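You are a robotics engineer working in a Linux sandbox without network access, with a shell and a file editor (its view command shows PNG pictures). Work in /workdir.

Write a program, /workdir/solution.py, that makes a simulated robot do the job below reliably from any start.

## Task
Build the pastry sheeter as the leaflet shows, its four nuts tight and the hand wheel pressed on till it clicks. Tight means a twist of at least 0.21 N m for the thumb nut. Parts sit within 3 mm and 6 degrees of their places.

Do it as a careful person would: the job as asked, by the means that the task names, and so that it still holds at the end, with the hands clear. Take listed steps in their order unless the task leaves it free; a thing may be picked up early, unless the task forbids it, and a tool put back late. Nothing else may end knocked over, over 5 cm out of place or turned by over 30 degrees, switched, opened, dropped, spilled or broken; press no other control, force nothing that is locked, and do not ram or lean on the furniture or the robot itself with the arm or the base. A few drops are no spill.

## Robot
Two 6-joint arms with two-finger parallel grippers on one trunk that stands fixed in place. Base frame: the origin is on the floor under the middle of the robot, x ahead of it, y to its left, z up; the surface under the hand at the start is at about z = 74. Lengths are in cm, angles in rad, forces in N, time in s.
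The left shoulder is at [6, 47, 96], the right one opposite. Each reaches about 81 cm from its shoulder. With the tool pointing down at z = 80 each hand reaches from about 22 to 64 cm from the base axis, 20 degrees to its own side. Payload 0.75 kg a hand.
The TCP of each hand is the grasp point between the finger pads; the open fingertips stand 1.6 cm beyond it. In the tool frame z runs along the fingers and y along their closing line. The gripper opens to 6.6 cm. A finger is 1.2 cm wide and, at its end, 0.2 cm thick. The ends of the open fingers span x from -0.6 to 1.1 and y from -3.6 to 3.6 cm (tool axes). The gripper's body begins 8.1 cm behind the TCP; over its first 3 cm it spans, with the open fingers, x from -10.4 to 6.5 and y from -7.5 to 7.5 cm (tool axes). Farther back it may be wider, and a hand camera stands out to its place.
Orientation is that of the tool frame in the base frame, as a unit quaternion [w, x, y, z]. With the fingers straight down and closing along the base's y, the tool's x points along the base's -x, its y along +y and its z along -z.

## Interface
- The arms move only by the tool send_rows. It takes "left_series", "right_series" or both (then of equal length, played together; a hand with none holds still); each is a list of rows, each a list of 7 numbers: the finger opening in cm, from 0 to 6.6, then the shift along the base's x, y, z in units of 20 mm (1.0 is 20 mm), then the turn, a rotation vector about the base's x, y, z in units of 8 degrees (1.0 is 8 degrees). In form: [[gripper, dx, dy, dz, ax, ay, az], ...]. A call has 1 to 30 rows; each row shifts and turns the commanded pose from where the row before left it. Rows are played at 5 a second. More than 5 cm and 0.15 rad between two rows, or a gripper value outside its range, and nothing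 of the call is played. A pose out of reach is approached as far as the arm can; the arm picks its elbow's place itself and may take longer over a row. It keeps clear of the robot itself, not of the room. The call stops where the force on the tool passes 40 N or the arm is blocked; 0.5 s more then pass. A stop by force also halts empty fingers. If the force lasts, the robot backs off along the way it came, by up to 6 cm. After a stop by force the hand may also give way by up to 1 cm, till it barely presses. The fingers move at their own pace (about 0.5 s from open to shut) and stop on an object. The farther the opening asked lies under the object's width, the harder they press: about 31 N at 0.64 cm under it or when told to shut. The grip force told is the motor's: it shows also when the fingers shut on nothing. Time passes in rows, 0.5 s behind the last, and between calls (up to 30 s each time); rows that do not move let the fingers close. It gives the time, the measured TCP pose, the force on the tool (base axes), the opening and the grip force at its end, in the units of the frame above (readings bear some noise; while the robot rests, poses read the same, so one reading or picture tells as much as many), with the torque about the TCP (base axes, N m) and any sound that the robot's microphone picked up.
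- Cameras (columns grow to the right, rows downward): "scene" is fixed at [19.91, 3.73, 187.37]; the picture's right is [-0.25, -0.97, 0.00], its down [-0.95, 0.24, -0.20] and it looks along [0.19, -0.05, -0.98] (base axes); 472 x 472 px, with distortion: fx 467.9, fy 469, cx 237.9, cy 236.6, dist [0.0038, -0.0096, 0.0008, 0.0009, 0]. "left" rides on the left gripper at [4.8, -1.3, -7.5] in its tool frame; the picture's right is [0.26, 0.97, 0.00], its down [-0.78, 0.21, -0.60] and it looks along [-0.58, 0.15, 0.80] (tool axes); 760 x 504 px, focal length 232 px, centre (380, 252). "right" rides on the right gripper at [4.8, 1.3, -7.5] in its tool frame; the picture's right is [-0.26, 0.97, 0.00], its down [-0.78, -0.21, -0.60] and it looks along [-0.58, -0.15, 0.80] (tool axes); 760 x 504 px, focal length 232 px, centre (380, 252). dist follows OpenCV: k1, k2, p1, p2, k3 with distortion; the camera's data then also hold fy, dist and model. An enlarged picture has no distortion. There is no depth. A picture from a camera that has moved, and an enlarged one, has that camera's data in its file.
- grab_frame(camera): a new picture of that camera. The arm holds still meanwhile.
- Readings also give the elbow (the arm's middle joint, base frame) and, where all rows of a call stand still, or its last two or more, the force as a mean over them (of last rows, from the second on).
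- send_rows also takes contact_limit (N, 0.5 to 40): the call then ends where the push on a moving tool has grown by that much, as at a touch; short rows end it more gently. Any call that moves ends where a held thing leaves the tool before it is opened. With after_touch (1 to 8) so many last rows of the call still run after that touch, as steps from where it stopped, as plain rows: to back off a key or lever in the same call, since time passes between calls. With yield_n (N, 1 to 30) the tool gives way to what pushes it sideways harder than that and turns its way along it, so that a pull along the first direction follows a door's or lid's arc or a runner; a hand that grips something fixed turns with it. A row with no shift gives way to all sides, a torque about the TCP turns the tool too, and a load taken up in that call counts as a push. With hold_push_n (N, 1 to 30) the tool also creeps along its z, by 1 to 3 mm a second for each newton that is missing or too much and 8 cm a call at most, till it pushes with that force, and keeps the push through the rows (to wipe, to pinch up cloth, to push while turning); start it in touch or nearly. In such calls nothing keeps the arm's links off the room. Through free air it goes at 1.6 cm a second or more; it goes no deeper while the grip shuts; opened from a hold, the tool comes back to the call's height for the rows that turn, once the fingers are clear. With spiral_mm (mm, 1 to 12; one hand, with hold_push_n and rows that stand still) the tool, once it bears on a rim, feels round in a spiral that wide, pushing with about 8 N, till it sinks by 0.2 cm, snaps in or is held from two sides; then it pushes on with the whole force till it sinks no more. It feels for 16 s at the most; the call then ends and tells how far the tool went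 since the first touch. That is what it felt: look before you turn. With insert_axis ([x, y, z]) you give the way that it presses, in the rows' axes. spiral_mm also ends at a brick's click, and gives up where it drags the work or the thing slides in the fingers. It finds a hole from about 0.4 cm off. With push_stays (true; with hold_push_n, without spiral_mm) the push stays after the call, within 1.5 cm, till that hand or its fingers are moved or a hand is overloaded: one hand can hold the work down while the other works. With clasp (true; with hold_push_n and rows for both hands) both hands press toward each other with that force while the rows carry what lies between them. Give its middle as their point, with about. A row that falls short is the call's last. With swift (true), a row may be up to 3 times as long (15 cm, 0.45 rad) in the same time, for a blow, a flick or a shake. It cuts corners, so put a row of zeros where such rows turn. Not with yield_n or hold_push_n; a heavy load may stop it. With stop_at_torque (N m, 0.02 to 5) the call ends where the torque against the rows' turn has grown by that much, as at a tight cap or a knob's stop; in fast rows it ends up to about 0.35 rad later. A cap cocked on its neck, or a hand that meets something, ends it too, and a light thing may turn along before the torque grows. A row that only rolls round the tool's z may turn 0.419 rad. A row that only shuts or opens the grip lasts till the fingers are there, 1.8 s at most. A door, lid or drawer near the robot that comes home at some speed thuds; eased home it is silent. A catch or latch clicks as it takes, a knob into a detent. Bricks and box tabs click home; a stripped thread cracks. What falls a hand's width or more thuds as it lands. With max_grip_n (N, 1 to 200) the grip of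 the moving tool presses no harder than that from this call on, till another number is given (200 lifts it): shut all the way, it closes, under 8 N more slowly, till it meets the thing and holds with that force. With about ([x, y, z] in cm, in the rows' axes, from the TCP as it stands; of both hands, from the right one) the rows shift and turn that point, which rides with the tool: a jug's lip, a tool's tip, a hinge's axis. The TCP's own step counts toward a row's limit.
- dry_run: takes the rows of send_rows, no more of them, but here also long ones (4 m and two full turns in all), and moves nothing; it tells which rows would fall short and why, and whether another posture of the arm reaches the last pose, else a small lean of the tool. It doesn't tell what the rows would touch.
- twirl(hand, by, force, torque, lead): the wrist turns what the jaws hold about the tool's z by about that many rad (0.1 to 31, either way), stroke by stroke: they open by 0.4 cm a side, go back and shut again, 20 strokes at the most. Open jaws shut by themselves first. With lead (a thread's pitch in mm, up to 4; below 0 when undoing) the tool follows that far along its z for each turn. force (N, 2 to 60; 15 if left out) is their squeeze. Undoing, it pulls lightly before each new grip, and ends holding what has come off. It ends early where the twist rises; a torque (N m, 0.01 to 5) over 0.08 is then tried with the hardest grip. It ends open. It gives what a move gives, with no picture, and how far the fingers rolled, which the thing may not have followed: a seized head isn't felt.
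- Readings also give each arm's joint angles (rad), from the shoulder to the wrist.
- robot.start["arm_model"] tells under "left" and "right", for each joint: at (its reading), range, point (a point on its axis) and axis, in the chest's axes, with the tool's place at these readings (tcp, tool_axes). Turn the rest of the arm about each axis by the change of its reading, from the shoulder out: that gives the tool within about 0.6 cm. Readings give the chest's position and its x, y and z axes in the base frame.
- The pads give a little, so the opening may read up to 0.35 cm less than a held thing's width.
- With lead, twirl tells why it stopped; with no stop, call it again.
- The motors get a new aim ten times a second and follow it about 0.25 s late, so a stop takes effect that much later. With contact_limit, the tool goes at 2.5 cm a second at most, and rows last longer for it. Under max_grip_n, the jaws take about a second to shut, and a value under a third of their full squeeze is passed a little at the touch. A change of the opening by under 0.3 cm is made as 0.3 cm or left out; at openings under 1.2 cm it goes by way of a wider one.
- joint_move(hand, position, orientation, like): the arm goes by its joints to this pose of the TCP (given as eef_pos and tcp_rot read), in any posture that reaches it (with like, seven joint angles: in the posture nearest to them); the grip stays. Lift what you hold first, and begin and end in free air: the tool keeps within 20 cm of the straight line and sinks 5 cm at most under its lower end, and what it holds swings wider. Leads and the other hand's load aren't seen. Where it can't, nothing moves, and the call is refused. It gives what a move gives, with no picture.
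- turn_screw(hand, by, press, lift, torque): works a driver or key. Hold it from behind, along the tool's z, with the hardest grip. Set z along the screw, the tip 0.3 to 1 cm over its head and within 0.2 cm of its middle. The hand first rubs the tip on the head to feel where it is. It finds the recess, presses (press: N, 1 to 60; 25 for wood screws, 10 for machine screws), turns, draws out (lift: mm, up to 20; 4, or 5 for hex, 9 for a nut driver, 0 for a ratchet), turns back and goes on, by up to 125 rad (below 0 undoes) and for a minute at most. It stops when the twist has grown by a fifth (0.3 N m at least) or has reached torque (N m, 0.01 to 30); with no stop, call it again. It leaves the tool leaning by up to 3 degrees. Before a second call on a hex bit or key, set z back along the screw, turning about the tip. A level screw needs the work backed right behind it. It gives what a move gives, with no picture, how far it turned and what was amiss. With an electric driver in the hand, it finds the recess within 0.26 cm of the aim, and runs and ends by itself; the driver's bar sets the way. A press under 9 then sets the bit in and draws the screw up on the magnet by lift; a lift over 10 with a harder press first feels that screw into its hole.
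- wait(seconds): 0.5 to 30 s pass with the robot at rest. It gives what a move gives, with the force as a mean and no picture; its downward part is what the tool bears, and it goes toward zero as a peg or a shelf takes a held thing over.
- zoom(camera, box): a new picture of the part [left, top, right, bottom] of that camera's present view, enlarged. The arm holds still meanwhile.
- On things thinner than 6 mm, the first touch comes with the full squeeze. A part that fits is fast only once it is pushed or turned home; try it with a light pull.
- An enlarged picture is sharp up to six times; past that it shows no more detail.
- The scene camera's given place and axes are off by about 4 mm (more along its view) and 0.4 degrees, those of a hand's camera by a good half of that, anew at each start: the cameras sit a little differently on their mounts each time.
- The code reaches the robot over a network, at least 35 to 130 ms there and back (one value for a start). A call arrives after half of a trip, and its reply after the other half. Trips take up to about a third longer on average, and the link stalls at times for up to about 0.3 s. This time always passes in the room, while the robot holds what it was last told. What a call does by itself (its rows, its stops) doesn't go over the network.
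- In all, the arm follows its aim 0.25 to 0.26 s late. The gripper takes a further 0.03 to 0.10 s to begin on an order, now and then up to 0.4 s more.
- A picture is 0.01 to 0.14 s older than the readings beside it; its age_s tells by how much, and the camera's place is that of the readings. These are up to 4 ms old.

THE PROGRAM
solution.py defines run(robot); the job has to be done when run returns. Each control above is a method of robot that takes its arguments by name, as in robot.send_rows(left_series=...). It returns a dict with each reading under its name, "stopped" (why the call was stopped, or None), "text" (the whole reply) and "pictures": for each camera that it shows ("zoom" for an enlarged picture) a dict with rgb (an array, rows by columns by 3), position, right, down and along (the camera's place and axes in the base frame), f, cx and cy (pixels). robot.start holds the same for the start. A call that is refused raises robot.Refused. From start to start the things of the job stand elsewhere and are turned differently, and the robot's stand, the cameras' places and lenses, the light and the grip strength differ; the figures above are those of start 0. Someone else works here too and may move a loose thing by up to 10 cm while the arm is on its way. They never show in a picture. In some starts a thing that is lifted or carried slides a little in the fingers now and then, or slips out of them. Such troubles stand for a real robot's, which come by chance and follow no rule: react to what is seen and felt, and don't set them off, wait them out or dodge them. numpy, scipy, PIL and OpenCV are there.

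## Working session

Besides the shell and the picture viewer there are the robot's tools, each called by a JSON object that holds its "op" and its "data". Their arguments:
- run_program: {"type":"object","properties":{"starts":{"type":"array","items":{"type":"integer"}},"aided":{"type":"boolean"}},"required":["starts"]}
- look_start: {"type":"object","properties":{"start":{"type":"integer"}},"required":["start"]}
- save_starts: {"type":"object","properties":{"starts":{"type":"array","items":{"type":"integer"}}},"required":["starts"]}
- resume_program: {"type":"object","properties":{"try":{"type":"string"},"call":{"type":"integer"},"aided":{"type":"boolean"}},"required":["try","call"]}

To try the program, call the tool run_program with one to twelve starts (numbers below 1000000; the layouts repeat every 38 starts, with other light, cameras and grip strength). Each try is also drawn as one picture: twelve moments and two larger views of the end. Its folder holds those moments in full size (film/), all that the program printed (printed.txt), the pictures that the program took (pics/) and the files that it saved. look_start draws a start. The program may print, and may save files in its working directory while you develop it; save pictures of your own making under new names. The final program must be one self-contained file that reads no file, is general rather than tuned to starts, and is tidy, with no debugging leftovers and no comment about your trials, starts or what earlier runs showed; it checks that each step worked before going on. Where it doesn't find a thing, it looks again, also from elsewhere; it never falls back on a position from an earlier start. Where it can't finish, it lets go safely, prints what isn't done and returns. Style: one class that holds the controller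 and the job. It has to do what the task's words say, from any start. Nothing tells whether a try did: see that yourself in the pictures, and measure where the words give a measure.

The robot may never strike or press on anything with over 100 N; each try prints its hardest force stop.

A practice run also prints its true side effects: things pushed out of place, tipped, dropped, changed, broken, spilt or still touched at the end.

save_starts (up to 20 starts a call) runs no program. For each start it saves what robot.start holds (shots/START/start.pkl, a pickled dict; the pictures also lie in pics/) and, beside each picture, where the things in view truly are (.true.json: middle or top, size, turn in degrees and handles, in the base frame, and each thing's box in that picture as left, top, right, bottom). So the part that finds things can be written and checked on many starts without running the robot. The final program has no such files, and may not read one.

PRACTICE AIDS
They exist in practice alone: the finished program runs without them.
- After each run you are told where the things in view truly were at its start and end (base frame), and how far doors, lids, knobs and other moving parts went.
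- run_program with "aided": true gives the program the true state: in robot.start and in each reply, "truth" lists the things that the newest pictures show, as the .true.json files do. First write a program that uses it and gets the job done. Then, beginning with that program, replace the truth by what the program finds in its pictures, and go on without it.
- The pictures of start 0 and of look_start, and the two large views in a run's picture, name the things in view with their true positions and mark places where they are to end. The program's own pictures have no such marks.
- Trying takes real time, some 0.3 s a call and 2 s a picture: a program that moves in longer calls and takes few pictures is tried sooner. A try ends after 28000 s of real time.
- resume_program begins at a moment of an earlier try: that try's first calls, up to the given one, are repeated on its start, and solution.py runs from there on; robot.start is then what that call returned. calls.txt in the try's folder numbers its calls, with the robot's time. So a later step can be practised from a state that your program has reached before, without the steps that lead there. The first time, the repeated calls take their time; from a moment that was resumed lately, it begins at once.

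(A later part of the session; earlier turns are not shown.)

```bash
cd /workdir && ls && ls dev runs shots && wc -l dev/*.py && cat dev/kin.py dev/exp.py
```

```text
dev
pics
runs
shots
solution.py
start0
dev:
Ts.pkl
__pycache__
armfit.py
ba.py
calib.py
exp.py
fitall.py
fits.pkl
kin.py
models.py
mont.py
vis.py

runs:
002_start0
003_start0
004_start0
005_start1
005_start12
005_start3
005_start4
005_start7
005_start9
006_start12
007_start13
007_start19
007_start2
007_start8
008_start19
008_start2
009_start2
010_start2

shots:
0
1
10
11
12
13
14
15
16
17
18
19
2
3
4
5
6
7
8
9
   33 dev/armfit.py
   27 dev/ba.py
   16 dev/calib.py
   59 dev/exp.py
   21 dev/fitall.py
   27 dev/kin.py
   22 dev/models.py
   11 dev/mont.py
  141 dev/vis.py
  357 total
import numpy as np
from scipy.spatial.transform import Rotation as Rot
np.set_printoptions(precision=2,suppress=True,linewidth=200)
def q2R(q): return Rot.from_quat([q[1],q[2],q[3],q[0]]).as_matrix()
def Rx(a): c,s=np.cos(a),np.sin(a); return np.array([[1,0,0],[0,c,-s],[0,s,c]])
def Ry(a): c,s=np.cos(a),np.sin(a); return np.array([[c,0,s],[0,1,0],[-s,0,c]])
def Rz(a): c,s=np.cos(a),np.sin(a); return np.array([[c,-s,0],[s,c,0],[0,0,1]])
def down(yaw): return Rz(np.radians(yaw))@np.diag([-1.,1,-1])
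def logR(R): return Rot.from_matrix(R).as_rotvec()
def expR(w): return Rot.from_rotvec(w).as_matrix()
SH={'left':np.array([6,47,96.]),'right':np.array([6,-47,96.])}
SG={'left':np.array([-1,1,1,-1,1,-1.]),'right':np.ones(6)}
def joints(h,r): return np.delete(np.array(r[h+'_joint angles']),2)*SG[h]
def fk(h,q):
    w=SH[h]+Rz(q[0])@(Ry(q[1])@[5.955,0,30]+Ry(q[1]+q[2])@[0,0,30])
    R=Rz(q[0])@Ry(q[1]+q[2])@Rz(q[3])@Ry(q[4])@Rz(q[5])
    return w+R[:,2]*19.98,R
def ik(h,p,R):
    w=np.array(p)-R[:,2]*19.98-SH[h]
    q1=np.arctan2(w[1],w[0]); r=np.hypot(w[0],w[1]); d=np.hypot(r,w[2])
    a=np.hypot(30,5.955); b=30.; off=np.arctan2(5.955,30)
    c=(d*d-a*a-b*b)/(2*a*b)
    if c>1: return None
    e=np.arccos(c)
    q2=np.arctan2(r,w[2])-np.arctan2(b*np.sin(e),a+b*np.cos(e))-off; q3=e+off
    M=(Rz(q1)@Ry(q2+q3)).T@R
    return np.array([q1,q2,q3,np.arctan2(M[1,2],M[0,2]),np.arccos(np.clip(M[2,2],-1,1)),np.arctan2(M[2,1],-M[2,0])])
from kin import *
import cv2, pickle, time, os
class X:
    def __init__(s,robot):
        s.robot=robot; s.r=robot.start; s.cmd={h:s.pose(h) for h in SH}; s.g={h:min(6.6,s.r[h+'_grip_width']) for h in SH}; s.n=0
    def pose(s,h): return np.array(s.r[h+'_eef_pos']),q2R(s.r[h+'_tcp_rot'])
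    def send(s,h,rows,quiet=True,**k):
        r=s.robot.send_rows(**{h+'_series':[[float(x) for x in w] for w in rows]},**k); s.r=r
        p,R=s.cmd[h]
        for w in rows:
            p=p+2*np.array(w[1:4]); R=expR(np.radians(8*np.array(w[4:7])))@R
        s.cmd[h]=(p,R); pm,Rm=s.pose(h)
        if r['stopped']: s.cmd[h]=(pm,Rm); print('STOPPED',r['stopped'])
        if not quiet: print(r['clock'],'cmd',p,'err',pm-p,np.degrees(logR(Rm@R.T)),'F',r[h+'_wrist_force'],'w',r[h+'_grip_width'],r[h+'_gripper_force'])
        return r
    def go(s,h,p,R=None,step=4,**k):
        p0,R0=s.cmd[h]
        if R is None: R=R0
        d=np.array(p)-p0; w=logR(R@R0.T)
        n=int(max(np.linalg.norm(d)/step,np.linalg.norm(w)/0.14))+1
        while n>0:
            m=min(n,30); r=s.send(h,[[s.g[h],*(d/n/2),*(np.degrees(w)/n/8)]]*m,**k); d=d*(n-m)/n; w=w*(n-m)/n; n-=m
            if r['stopped']: break
        return r
    def grip(s,h,g,**k):
        s.g[h]=g; return s.send(h,[[g,0,0,0,0,0,0]]*2,**k)
    def snap(s,h,name,P=None,rad=None):
        c=s.robot.grab_frame(camera=h)['pictures'][h]; out=[c]
        if P is not None:
            d=np.array(P)-c['position']; z=d@c['along']
            u,v=c['cx']+c['f']*(d@c['right'])/z, c['cy']+c['f']*(d@c['down'])/z
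            H,W=c['rgb'].shape[:2]; hh=min(c['f']*rad/z,H/2); hw=hh*W/H
            u=np.clip(u,hw,W-hw); v=np.clip(v,hh,H-hh)
            out.append(s.robot.zoom(camera=h,box=[int(u-hw),int(v-hh),int(u+hw),int(v+hh)])['pictures']['zoom'])
        cv2.imwrite(name+'.png',out[-1]['rgb'][:,:,::-1])
        pickle.dump(dict(pics=out,r={k:v for k,v in s.r.items() if k!='pictures'}),open(name+'.pkl','wb'))
    def view(s,h,name,P,dist,rad,yaw,pitch=0):
        # tool yawed, pitched (camera tilts outward), P seen 15 deg off the tool axis
        R=down(yaw)@Ry(np.radians(-pitch))
        cam=np.array([4.8,-1.3 if h=='left' else 1.15,-7.5]); v=np.array([-np.sin(.2),0,np.cos(.2)])
        p=np.array(P)-R@(cam+v*dist)
        if ik(h,p,R) is None: print('unreachable',name,p); return
        p0=s.cmd[h][0]; s.go(h,[p0[0],p0[1],max(p0[2],94)]); s.go(h,[p[0],p[1],max(p[2],94)],R); s.go(h,p,R); s.send(h,[[s.g[h],0,0,0,0,0,0]]*2)
        s.snap(h,name,P,rad)
    def q(s,h):
        q=joints(h,s.r); p,R=s.pose(h); el=np.array(s.r[h+'_elbow'])
        def f(x):
            a,B=fk(h,x); return np.r_[(a-p)/.012,logR(B@R.T)/.0008,(SH[h]+Rz(x[0])@Ry(x[1])@[5.955,0,30]-el)/.015,(x-q)/.0008]
        r0=f(q); J=np.stack([(f(q+1e-5*e)-r0)/1e-5 for e in np.eye(6)],1)
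        return q-np.linalg.lstsq(J,r0,rcond=None)[0]
    def qpath(s,h,qs,**k):
        rows=[]; p,R=s.cmd[h]
        for q in qs:
            a,B=fk(h,q); rows.append([s.g[h],*((a-p)/2),*(np.degrees(logR(B@R.T))/8)]); p,R=a,B
        return s.send(h,rows,**k)
    def gotrue(s,h,p,R,dq,**k):
        return s.go(h,*fk(h,ik(h,p,R)-dq),**k)
    def jm(s,h,p,R):
        q=Rot.from_matrix(R).as_quat(); s.r=s.robot.joint_move(hand=h,position=list(map(float,p)),orientation=[q[3],*q[:3]]); s.cmd[h]=(np.array(p,float),R)
```

```bash
cd /workdir && cat dev/vis.py dev/models.py dev/calib.py dev/armfit.py dev/mont.py
```

```text
import numpy as np, cv2
from kin import *

def frame(R=None, p=(0,0,0)):
    T=np.eye(4); T[:3,3]=p
    if R is not None: T[:3,:3]=R
    return T
def inv(T): return frame(T[:3,:3].T, -T[:3,:3].T@T[:3,3])
def apply(T,P): return np.asarray(P,float)@T[:3,:3].T+T[:3,3]
def flat(x,y,z,yaw): return frame(Rz(yaw),(x,y,z))

class Shape:
    def __init__(s,step):
        s.step=step; s.P=np.zeros((0,3)); s.T=np.zeros((0,3)); s.r=np.zeros(0); s.w=np.zeros(0); s.solids=[]
    def add(s,P,T,r=0.,w=1.):
        s.P=np.vstack([s.P,P]); s.T=np.vstack([s.T,np.broadcast_to(T,P.shape)]); s.r=np.r_[s.r,np.full(len(P),r)]; s.w=np.r_[s.w,np.full(len(P),w)]
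    def line(s,a,b,r=0.,w=1.):
        a,b=np.array(a,float),np.array(b,float); L=np.linalg.norm(b-a); n=max(1,int(L/s.step+.371))
        s.add(a+np.outer((np.arange(n)+.5)/n,b-a),(b-a)/L,r,w)
    def ring(s,c,axis,r,a0=0,a1=2*np.pi,w=1.):
        n=int(max(16/6.28,r/s.step)*(a1-a0)+.371); a=a0+(np.arange(n)+.5)/n*(a1-a0)
        u,v=np.eye(3)[(axis+1)%3],np.eye(3)[(axis+2)%3]
        s.add(np.array(c)+r*(np.outer(np.cos(a),u)+np.outer(np.sin(a),v)),np.outer(-np.sin(a),u)+np.outer(np.cos(a),v),w=w)
    def box(s,lo,hi,bevel=0.,w=1.):
        lo,hi=np.minimum(lo,hi)+.3*bevel,np.maximum(lo,hi)-.3*bevel
        for k in range(3):
            for a in (lo,hi):
                for b in (lo,hi):
                    p=np.zeros(3); p[(k+1)%3]=a[(k+1)%3]; p[(k+2)%3]=b[(k+2)%3]; q=p.copy(); p[k]=lo[k]+bevel; q[k]=hi[k]-bevel
                    s.line(p,q,w=w)
        s.solid(np.vstack([np.eye(3),-np.eye(3)]),np.r_[hi,-lo])
    def solid(s,N,d):
        pl=np.c_[N,d]; s.solids.append(pl[np.arange(10)%len(pl)])
    def rod(s,c,axis,r,a,b,rims=(True,True),w=1.):
        e=np.eye(3)[axis]; c=np.array(c,float)*(1-e); u,v=np.eye(3)[(axis+1)%3],np.eye(3)[(axis+2)%3]
        for sg in (1,-1): s.line(c+a*e,c+b*e,r=sg*r,w=w)
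        for on,t in zip(rims,(a,b)):
            if on: s.ring(c+t*e,axis,r,w=w)
        an=np.arange(8)*np.pi/4; N=np.vstack([np.outer(np.cos(an),u)+np.outer(np.sin(an),v),e,-e])
        s.solid(N,np.r_[N[:8]@c+.924*r,b,-a])
    def drop(s,m):
        s.P,s.T,s.r,s.w=s.P[~m],s.T[~m],s.r[~m],s.w[~m]
    def edges(s,eye):
        n=np.cross(s.T,eye-s.P); d=np.linalg.norm(n,axis=1,keepdims=True)+1e-9; n/=d
        k=np.clip(np.abs(s.r)[:,None]/d,0,1); t=np.cross(n,s.T)
        return s.P+s.r[:,None]*n*np.sqrt(1-k*k)+np.abs(s.r)[:,None]*k*t

def placed(solids,T):
    S=np.array(solids); N=S[...,:3]@T[:3,:3].T
    return np.concatenate([N,(S[...,3]+N@T[:3,3])[...,None]],-1)
def hidden(X,S,skin=.02):
    """X in camera axes; S solids in camera axes"""
    if not len(S): return np.zeros(len(X),bool)
    a=(X@S[...,:3].reshape(-1,3).T).reshape(len(X),len(S),-1).astype(np.float32); d=(S[...,3]-skin).astype(np.float32)
    a[np.abs(a)<1e-9]=1e-9
    t=d/a
    return (np.where(a<0,t,0).max(2).clip(0)<np.where(a>0,t,1).min(2).clip(None,1)).any(1)

class View:
    def __init__(s,pic):
        s.rgb=pic['rgb']; s.f,s.cx,s.cy=pic['f'],pic['cx'],pic['cy']
        U,_,V=np.linalg.svd(np.c_[pic['right'],pic['down'],pic['along']]); s.T=frame(U@V,pic['position'])
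        s.img=cv2.GaussianBlur(s.rgb.astype(np.float32),(0,0),.9); s.H,s.W=s.rgb.shape[:2]
        s.noise=max(.25,float(np.median(np.linalg.norm(s.img[:,2:]-s.img[:,:-2],axis=2))))
        s.maps={}
    def px(s,X): return X[...,:2]/np.maximum(X[...,2:],.1)*s.f+[s.cx-.5,s.cy-.5]
    def samples(s,shape,T,block=None):
        X=apply(T,shape.edges(inv(T)[:3,3])); D=shape.T@T[:3,:3].T; uv=s.px(X)
        t=s.f*(D[:,:2]-X[:,:2]*D[:,2:]/X[:,2:])/X[:,2:]; L=np.linalg.norm(t,axis=1)+1e-9
        ok=(X[:,2]>2)&(uv[:,0]>3)&(uv[:,1]>3)&(uv[:,0]<s.W-4)&(uv[:,1]<s.H-4)&(L*X[:,2]/s.f>.15)
        S=placed(shape.solids,T)
        if block is not None: S=np.concatenate([S,block])
        i=np.flatnonzero(ok); i=i[~hidden(X[i],S)]
        n=np.c_[-t[i,1],t[i,0]]/L[i,None]
        return i,X[i],uv[i],n,L[i]*shape.step
    def peaks(s,uv,n,span,reach):
        k=np.arange(-reach-2,reach+3); t=np.c_[-n[:,1],n[:,0]]*np.clip(span/2,.7,4)[:,None]
        G=uv[:,None,None]+k[None,:,None,None]*n[:,None,None]+np.linspace(-1,1,5)[None,None,:,None]*t[:,None,None]
        v=cv2.remap(s.img,G.reshape(len(uv),-1,2).astype(np.float32),None,cv2.INTER_LINEAR,borderMode=cv2.BORDER_REPLICATE).reshape(len(uv),len(k),5,3).mean(2)
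        g=np.linalg.norm(v[:,2:]-v[:,:-2],axis=2)
        a,b,c=g[:,:-2],g[:,1:-1],g[:,2:]
        top=(b>a)&(b>=c)
        d=k[2:-2]+np.where(top,.5*(a-c)/np.minimum(a-2*b+c,-1e-6),0)
        m=np.where(top,np.maximum(b-1.2*s.noise,0),0)
        return d,m/(m+4*s.noise+3)
    def field(s,tol):
        if tol not in s.maps:
            img=cv2.GaussianBlur(s.img,(0,0),.5+tol/5)
            gx,gy=cv2.Sobel(img,-1,1,0,scale=.25),cv2.Sobel(img,-1,0,1,scale=.25)
            xx,xy,yy=(gx*gx).sum(2),(gx*gy).sum(2),(gy*gy).sum(2)
            m=np.sqrt(np.hypot(xx-yy,2*xy))*(1+tol/8); m=np.maximum(m-s.noise,0); m=m/(m+4*s.noise+6); a=.5*np.arctan2(2*xy,xx-yy)
            ker=cv2.getStructuringElement(cv2.MORPH_ELLIPSE,(2*tol+1,)*2)
            s.maps[tol]=np.stack([cv2.GaussianBlur(cv2.dilate(m*np.cos(a-k*np.pi/8)**8,ker),(0,0),.3+tol/2) for k in range(8)])
        return s.maps[tol]

def search(view,shape,T,span,turns,block=None,grid=None,keep=4):
    """T: part in camera. shifts along its own xy, turns about its z"""
    scale=view.f/T[2,3]; grid=grid or max(.15,3/scale); F=view.field(int(np.clip(round(grid*scale*.6),1,8)))
    g=np.arange(-span,span+grid/2,grid); G=np.stack(np.meshgrid(g,g),-1).reshape(-1,2)@T[:3,:2].T
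    out=[]
    for a in turns:
        Ta=T@frame(Rz(a)); i,X,uv,n,_=view.samples(shape,Ta,block)
        if len(i)<10: continue
        j=np.linspace(0,len(i)-1,min(len(i),260)).astype(int); b=np.round(np.arctan2(n[j,1],n[j,0])/np.pi*8).astype(int)%8
        p=np.rint(view.px((X[j]+G[:,None]).astype(np.float32))).astype(int)
        sc=F[b,p[...,1].clip(0,view.H-1),p[...,0].clip(0,view.W-1)].mean(1).reshape(len(g),-1).astype(np.float32)
        for k in np.flatnonzero(sc>=cv2.dilate(sc,np.ones((3,3)))):
            out.append((sc.flat[k],a,k))
    out.sort(reverse=True)
    return [(sc,frame(None,G[k])@T@frame(Rz(a))) for sc,a,k in out[:keep]]

def fit(views,shape,T0,block=None,reach=(10,5,3),prior=(.1,2.),centre=None,full=False):
    T=T0.copy(); centre=shape.P.mean(0) if centre is None else centre
    Tp=T0
    W0=np.diag([prior[0]**-2]*3+[prior[1]**-2]*3)
    for L in reach:
        C=apply(T,centre); rows=[]
        for v in views:
            i,X,uv,n,span=v.samples(shape,T,block)
            if not len(i): continue
            d,m=v.peaks(uv,n,span,L)
            a=v.f/X[:,2:]*np.c_[n,-(n*X[:,:2]).sum(1)/X[:,2]]
            rows.append((np.c_[np.cross(X-C,a),a],d,m,shape.w[i],i,a,uv,n))
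        if not rows: return (T,0.,None)
        J,d,m,w,idx,a,uv,n=(np.concatenate(x) for x in zip(*rows))
        x0=np.r_[logR(Tp[:3,:3]@T[:3,:3].T),apply(Tp,centre)-C]; x=np.zeros(6)
        for sg in np.geomspace(L/2,max(.8,L/6),6):
            e=d-(J@x)[:,None]; p=m*np.exp(-.5*(e/sg)**2); tot=p.sum(1); p/=(tot+.15)[:,None]
            W=p.sum(1)*w/sg**2*.3; y=(p*d).sum(1)/(p.sum(1)+1e-9)
            H=J.T@(J*W[:,None])+W0; x=np.linalg.solve(H,J.T@(W*y)+W0@x0)
        T=frame(None,C+x[3:])@frame(expR(x[:3]))@frame(None,-C)@T
    score=float((w*(m*np.exp(-.5*((d-(J@x)[:,None])/1.2)**2)).max(1)).sum()/w.sum())
    if full: return T,score,dict(J=J,y=y-J@x,W=W,idx=idx,a=a,uv=uv,n=n,H=H)
    return T,score,np.linalg.inv(H)

def draw(view,items,block=None):
    im=np.ascontiguousarray(view.rgb[:,:,::-1])
    for shape,T in items:
        i,X,uv,n,_=view.samples(shape,T,block)
        for p in uv: cv2.circle(im,(int(round(p[0]*8)),int(round(p[1]*8))),6,(255,0,255),-1,cv2.LINE_AA,3)
    return im
from vis import *
BASE=dict(t=1.0,px=8.5,py=2.5,pr=.4,sx0=5.8,sx1=7.0,fy0=3.0,fy1=8.,fz=5.,ry0=3.,ry1=8.,rz=5.,gx=6.4,gy0=3.8,gy1=7.2,hy0=3.8,hy1=7.2,gz=7.,hz=5.7,gr=.3,tr=.28,ur=.2)
def base(t,px,py,pr,sx0,sx1,fy0,fy1,fz,ry0,ry1,rz,gx,gy0,gy1,hy0,hy1,gz,hz,gr,tr,ur,lx,ly,z0,top):
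    s=Shape(.4); s.box((-lx,-ly,z0),(lx,ly,t),.06)
    for a in (1,-1):
        s.box((a*sx0,-fy0,t),(a*sx1,-fy1,fz),.1); s.box((a*sx0,ry0,t),(a*sx1,ry1,rz),.1)
        for b in (1,-1):
            s.rod((a*px,b*py,0),2,pr,t,top-.1,(False,False)); s.ring((a*px,b*py,top),2,tr)
        for y,z0,z in ((-gy0,fz,gz),(-gy1,fz,gz),(hy0,rz,hz),(hy1,rz,hz)):
            s.rod((a*gx,y,0),2,gr,z0,z-.1,(False,False)); s.ring((a*gx,y,z),2,ur)
    return s
BASE.update(t=1.3,px=8.96,py=2.87,gx=6.11,gy0=4,gy1=7.05,gz=8.81,hy0=4.1,hy1=7.2,hz=7.4,fy0=3,fy1=8,ry0=3.1,ry1=8.2,sx0=5.4,sx1=6.8,fz=6.7,rz=6.7)
MOUNT={'left':np.array([4.81,-1.30,-7.37]),'right':np.array([4.80,1.155,-7.58])}
def fingers(width):
    out=[]
    for sg in (1,-1):
        s=Shape(1)
        N=np.array([[0,-sg,0],[0,0,1],[0,0,-1],[0,sg,.62],[1,0,.17],[-1,0,.17]],float); P=np.array([[0,sg*(width/2-.1),0],[0,0,1.8],[0,0,-6],[0,sg*(width/2+.5),1.6],[1.2,0,1.6],[-.8,0,1.6]])
        N/=np.linalg.norm(N,axis=1,keepdims=True); s.solid(N,(N*P).sum(1)); out+=s.solids
    return out

BASE.update(t=1.372, px=8.8, py=2.8, pr=0.393, sx0=5.3, sx1=6.7, fy0=3.0, fy1=8.0, fz=6.9, ry0=3.0, ry1=8, rz=6.9, gx=6., gy0=4., gy1=7., hy0=4., hy1=7., gz=8.7, hz=7.3, gr=0.290, tr=0.292, ur=0.222,lx=10.95,ly=8.95,z0=0,top=14.25)
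from vis import *
def refine(make,par,free,groups,Ts,reach=(8,5,4,3,3,3),blocks=None):
    par=dict(par); Ts=list(Ts)
    for L in reach:
        sh=make(**par); ds=[make(**{**par,n:par[n]+1e-5}) for n in free]
        A=np.eye(len(free))*4; b=np.zeros(len(free)); sc=[]
        for k,g in enumerate(groups):
            Ts[k],s,o=fit(g,sh,Ts[k],None if blocks is None else blocks[k],reach=(L,L),full=True); sc.append(s)
            eye=inv(Ts[k])[:3,3]; P0=sh.edges(eye)
            Jp=np.stack([(((d.edges(eye)-P0)[o['idx']]@Ts[k][:3,:3].T)*o['a']).sum(1)/1e-5 for d in ds],1)
            W=o['W']; J=o['J']; Hxx=o['H']; Hpx=Jp.T@(J*W[:,None])
            A+=Jp.T@(Jp*W[:,None])-Hpx@np.linalg.solve(Hxx,Hpx.T); b+=Jp.T@(W*o['y'])-Hpx@np.linalg.solve(Hxx,J.T@(W*o['y']))
        dx=np.linalg.solve(A,b)
        for n,d in zip(free,dx): par[n]+=1.3*d
    print('score',np.round(sc,2)); print(', '.join('%s=%.3f'%(n,par[n]) for n in free)); print('sd',np.sqrt(np.diag(np.linalg.inv(A))).round(3))
    return par,Ts
import sys; sys.path.insert(0,'dev')
from models import *
import pickle
from scipy.optimize import least_squares
np.set_printoptions(precision=2)
par,F=pickle.load(open('dev/fits.pkl','rb'))
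def camnom(h):
    s=1 if h=='left' else -1
    U,_,V=np.linalg.svd(np.c_[[.2565*s,.9665,0],[-.776,.2055*s,-.5962],[-.5765,.153*s,.8027]]); return frame(U@V,MOUNT[h])
for run in ('007_start2','007_start19'):
  for h in SH:
    D=[]
    for (rn,hh,r,Tw),T,Tc in F:
        if rn==run and hh==h:
            Tt=Tc@inv(camnom(h)); q=ik(h,r[h+'_eef_pos'],Tt[:3,:3]); D.append((q,Tw@inv(T)))
    for mode in (0,1,2):
        def res(x):
            o=[]
            for q,Tc in D:
                dq=x[:6].copy()
                if mode>0:
                    p,R=fk(h,q); rad=np.array([np.cos(q[0]),np.sin(q[0]),0]); 
                    r1=30.58*np.sin(q[1]+.196); r2=30*np.sin(q[1]+q[2]); r3=20*R[:,2]@rad
                    dq[1]+=x[18]*(r1+.6*r2+.2*r3)/50; dq[2]+=x[19]*(r2+.4*r3)/30; dq[4]+=x[20]*np.sin(q[4]+q[1]+q[2])
                p,R=fk(h,q+dq)
                if mode>1:
                    p=p+Rz(q[0])@(Ry(q[1])@[0,0,x[21]]+Ry(q[1]+q[2])@[0,0,x[22]])
                E=inv(Tc)@frame(expR(x[12:15]),x[15:18])@frame(R,p)@camnom(h)@frame(expR(x[6:9]),x[9:12])
                Et=camnom(h)@E@inv(camnom(h))
                o.append(np.r_[Et[:3,3]*10,np.degrees(logR(E[:3,:3]))*3])
            return np.r_[np.ravel(o),x*np.r_[[10]*6,[100]*3,[2]*3,[300,300,50],[3]*3,[10]*3,[1]*2]]
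        s=least_squares(res,np.zeros(23)); e=s.fun[:-23].reshape(-1,6)
        print(run,h,mode,'rms mm',e[:,:3].std(0),'deg',e[:,3:].std(0)/3,'dq',np.degrees(s.x[:6]),'cam',np.degrees(s.x[6:9]),s.x[9:12],'w',np.degrees(s.x[12:15]),s.x[15:18],'sag',np.degrees(s.x[18:21]),s.x[21:])
import sys,cv2,numpy as np,glob
def mont(files,cols,out='/workdir/pics/m.png',scale=1.0):
    ims=[cv2.imread(f) if isinstance(f,str) else f for f in files]
    ims=[cv2.resize(i,None,fx=scale,fy=scale,interpolation=cv2.INTER_AREA) if scale!=1 else i for i in ims]
    H=max(i.shape[0] for i in ims);W=max(i.shape[1] for i in ims)
    rows=(len(ims)+cols-1)//cols
    M=np.zeros((rows*H,cols*W,3),np.uint8)
    for k,i in enumerate(ims): M[k//cols*H:k//cols*H+i.shape[0],k%cols*W:k%cols*W+i.shape[1]]=i
    cv2.imwrite(out,M)
if __name__=='__main__':
    mont(sys.argv[3:],int(sys.argv[1]),scale=float(sys.argv[2]))
```

View /workdir/start0/pics/000_scene.png

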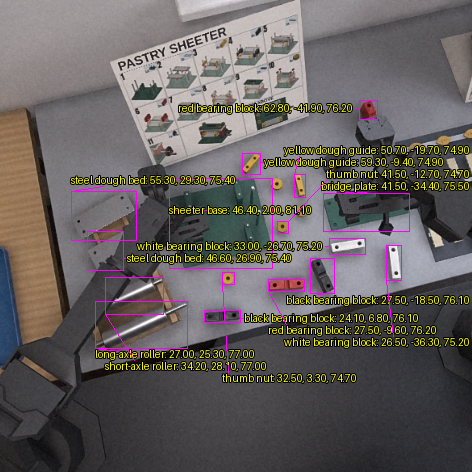

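```bash
cd /workdir && ls runs/006_start12 runs/005_start12/pics runs/002_start0/pics runs/003_start0 runs/004_start0 runs/003_start0/pics runs/004_start0/pics; cat shots/12/pics/000_scene.true.json | head -c 1500; python3 - <<'E'
import json
for s in range(20):
    d=json.load(open(f'/workdir/shots/{s}/pics/000_scene.true.json'))
    t=d if isinstance(d,list) else d.get('things',d)
    print(s,len(t))
E
```

```text
runs/002_start0/pics:
000_left.json
000_left.png
000_right.json
000_right.png
000_scene.json
000_scene.png
001_zoom.json
001_zoom.png
002_zoom.json
002_zoom.png
003_zoom.json
003_zoom.png
004_zoom.json
004_zoom.png
005_zoom.json
005_zoom.png
006_zoom.json
006_zoom.png
007_zoom.json
007_zoom.png

runs/003_start0:
calls.txt
film
film.png
pics
printed.txt
solution.py

runs/003_start0/pics:
000_left.json
000_left.png
000_right.json
000_right.png
000_scene.json
000_scene.png
008_right.json
008_right.png
009_scene.json
009_scene.png
010_zoom.json
010_zoom.png

runs/004_start0:
calls.txt
film
film.png
pics
printed.txt
solution.py

runs/004_start0/pics:
000_left.json
000_left.png
000_right.json
000_right.png
000_scene.json
000_scene.png

runs/005_start12/pics:
000_left.json
000_left.png
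000_right.json
000_right.png
000_scene.json
000_scene.png
004_scene.json
004_scene.png
005_zoom.json
005_zoom.png
006_zoom.json
006_zoom.png
007_zoom.json
007_zoom.png
008_zoom.json
008_zoom.png
009_zoom.json
009_zoom.png
010_zoom.json
010_zoom.png
011_zoom.json
011_zoom.png
012_zoom.json
012_zoom.png

runs/006_start12:
base0.pkl
base0.png
base1.pkl
base1.png
base2.pkl
base2.png
base3.pkl
base3.png
base4.pkl
base4.png
base5.pkl
base5.png
bed0.pkl
bed0.png
bed1.pkl
bed1.png
bed2.pkl
bed2.png
blk0.pkl
blk0.png
blk1.pkl
blk1.png
bri0.pkl
bri0.png
bri1.pkl
bri1.png
calls.txt
film
film.png
nut0.pkl
nut0.png
nut1.pkl
nut1.png
pics
printed.txt
red0.pkl
red0.png
red1.pkl
red1.png
rol0.pkl
rol0.png
rol1.pkl
rol1.png
rol2.pkl
rol2.png
solution.py
whl0.pkl
whl0.png
whl1.pkl
whl1.png
wht0.pkl
wht0.png
wht1.pkl
wht1.png
yel0.pkl
yel0.png
yel1.pkl
yel1.png
{"time_s": 0.0, "things": [{"name": "sheeter base", "centre": [41.9, -16.4, 81.1], "size": [22.0, 18.0, 14.3], "yaw": -87.0, "tilt": 0, "foot_top_z": [74.0, 88.3], "box": [170, 166, 273, 260]}, {"name": "black bearing block", "centre": [33.7, -33.5, 76.1], "size": [2.0, 8.0, 4.2], "yaw": -96.0, "tilt": 0, "foot_top_z": [74.0, 78.2], "box": [270, 171, 299, 201]}, {"name": "black bearing block", "centre": [30.1, -38.4, 76.1], "size": [2.0, 8.0, 4.2], "yaw": -77.0, "tilt": 0, "foot_top_z": [74.0, 78.2], "box": [290, 168, 323, 191]}, {"name": "red bearing block", "centre": [26.4, -43.2, 76.2], "size": [2.0, 8.0, 4.4], "yaw": -85.0, "tilt": 0, "foot_top_z": [74.0, 78.4], "box": [311, 161, 344, 187]}, {"name": "red bearing block", "centre": [52.4, -41.4, 76.2], "size": [2.0, 8.0, 4.4], "yaw": 127.0, "tilt": 0, "foot_top_z": [74.0, 78.4], "box": [231, 120, 261, 135]}, {"name": "white bearing block", "centre": [30.9, -51.2, 75.2], "size": [2.0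, 8.0, 2.4], "yaw": -81.0, "tilt": 0, "foot_top_z": [74.0, 76.4], "box": [314, 134, 344, 156]}, {"name": "white bearing block", "centre": [28.5, -56.6, 75.2], "size": [2.0, 8.0, 2.4], "yaw": -74.0, "tilt": 0, "foot_top_z": [74.0, 76.4], "box": [332, 126, 363, 145]}, {"name": "long-axle roller", "centre": [26.7, 11.8, 77.0], "size": [4.0, 4.0, 22.6], "yaw": -178.0, "tilt": 90, "foot_top_z": [74.6, 79.3], "box": [172, 346, 191, 387]}, {"name": "short-axle roller", "centre": [34.2, 13.6, 77.0], "size": [4.0, 4.0, 19.6], "yaw": -178.0, "tilt": 90, "0 16
1 16
2 16
3 16
4 16
5 16
6 16
7 16
8 16
9 16
10 16
11 16
12 16
13 16
14 16
15 16
16 16
17 16
18 16
19 16
```

```bash
cd /workdir && R=runs/006_start12 && python3 dev/mont.py 3 0.8 $R/blk0.png $R/blk1.png $R/red0.png $R/red1.png $R/wht0.png $R/wht1.png $R/yel0.png $R/yel1.png $R/nut0.png && cp pics/m.png pics/m1.png && python3 dev/mont.py 3 0.8 $R/rol0.png $R/rol1.png $R/rol2.png $R/bed0.png $R/bed1.png $R/bri0.png $R/bri1.png $R/whl0.png $R/whl1.png
```

```text
(no output)
```

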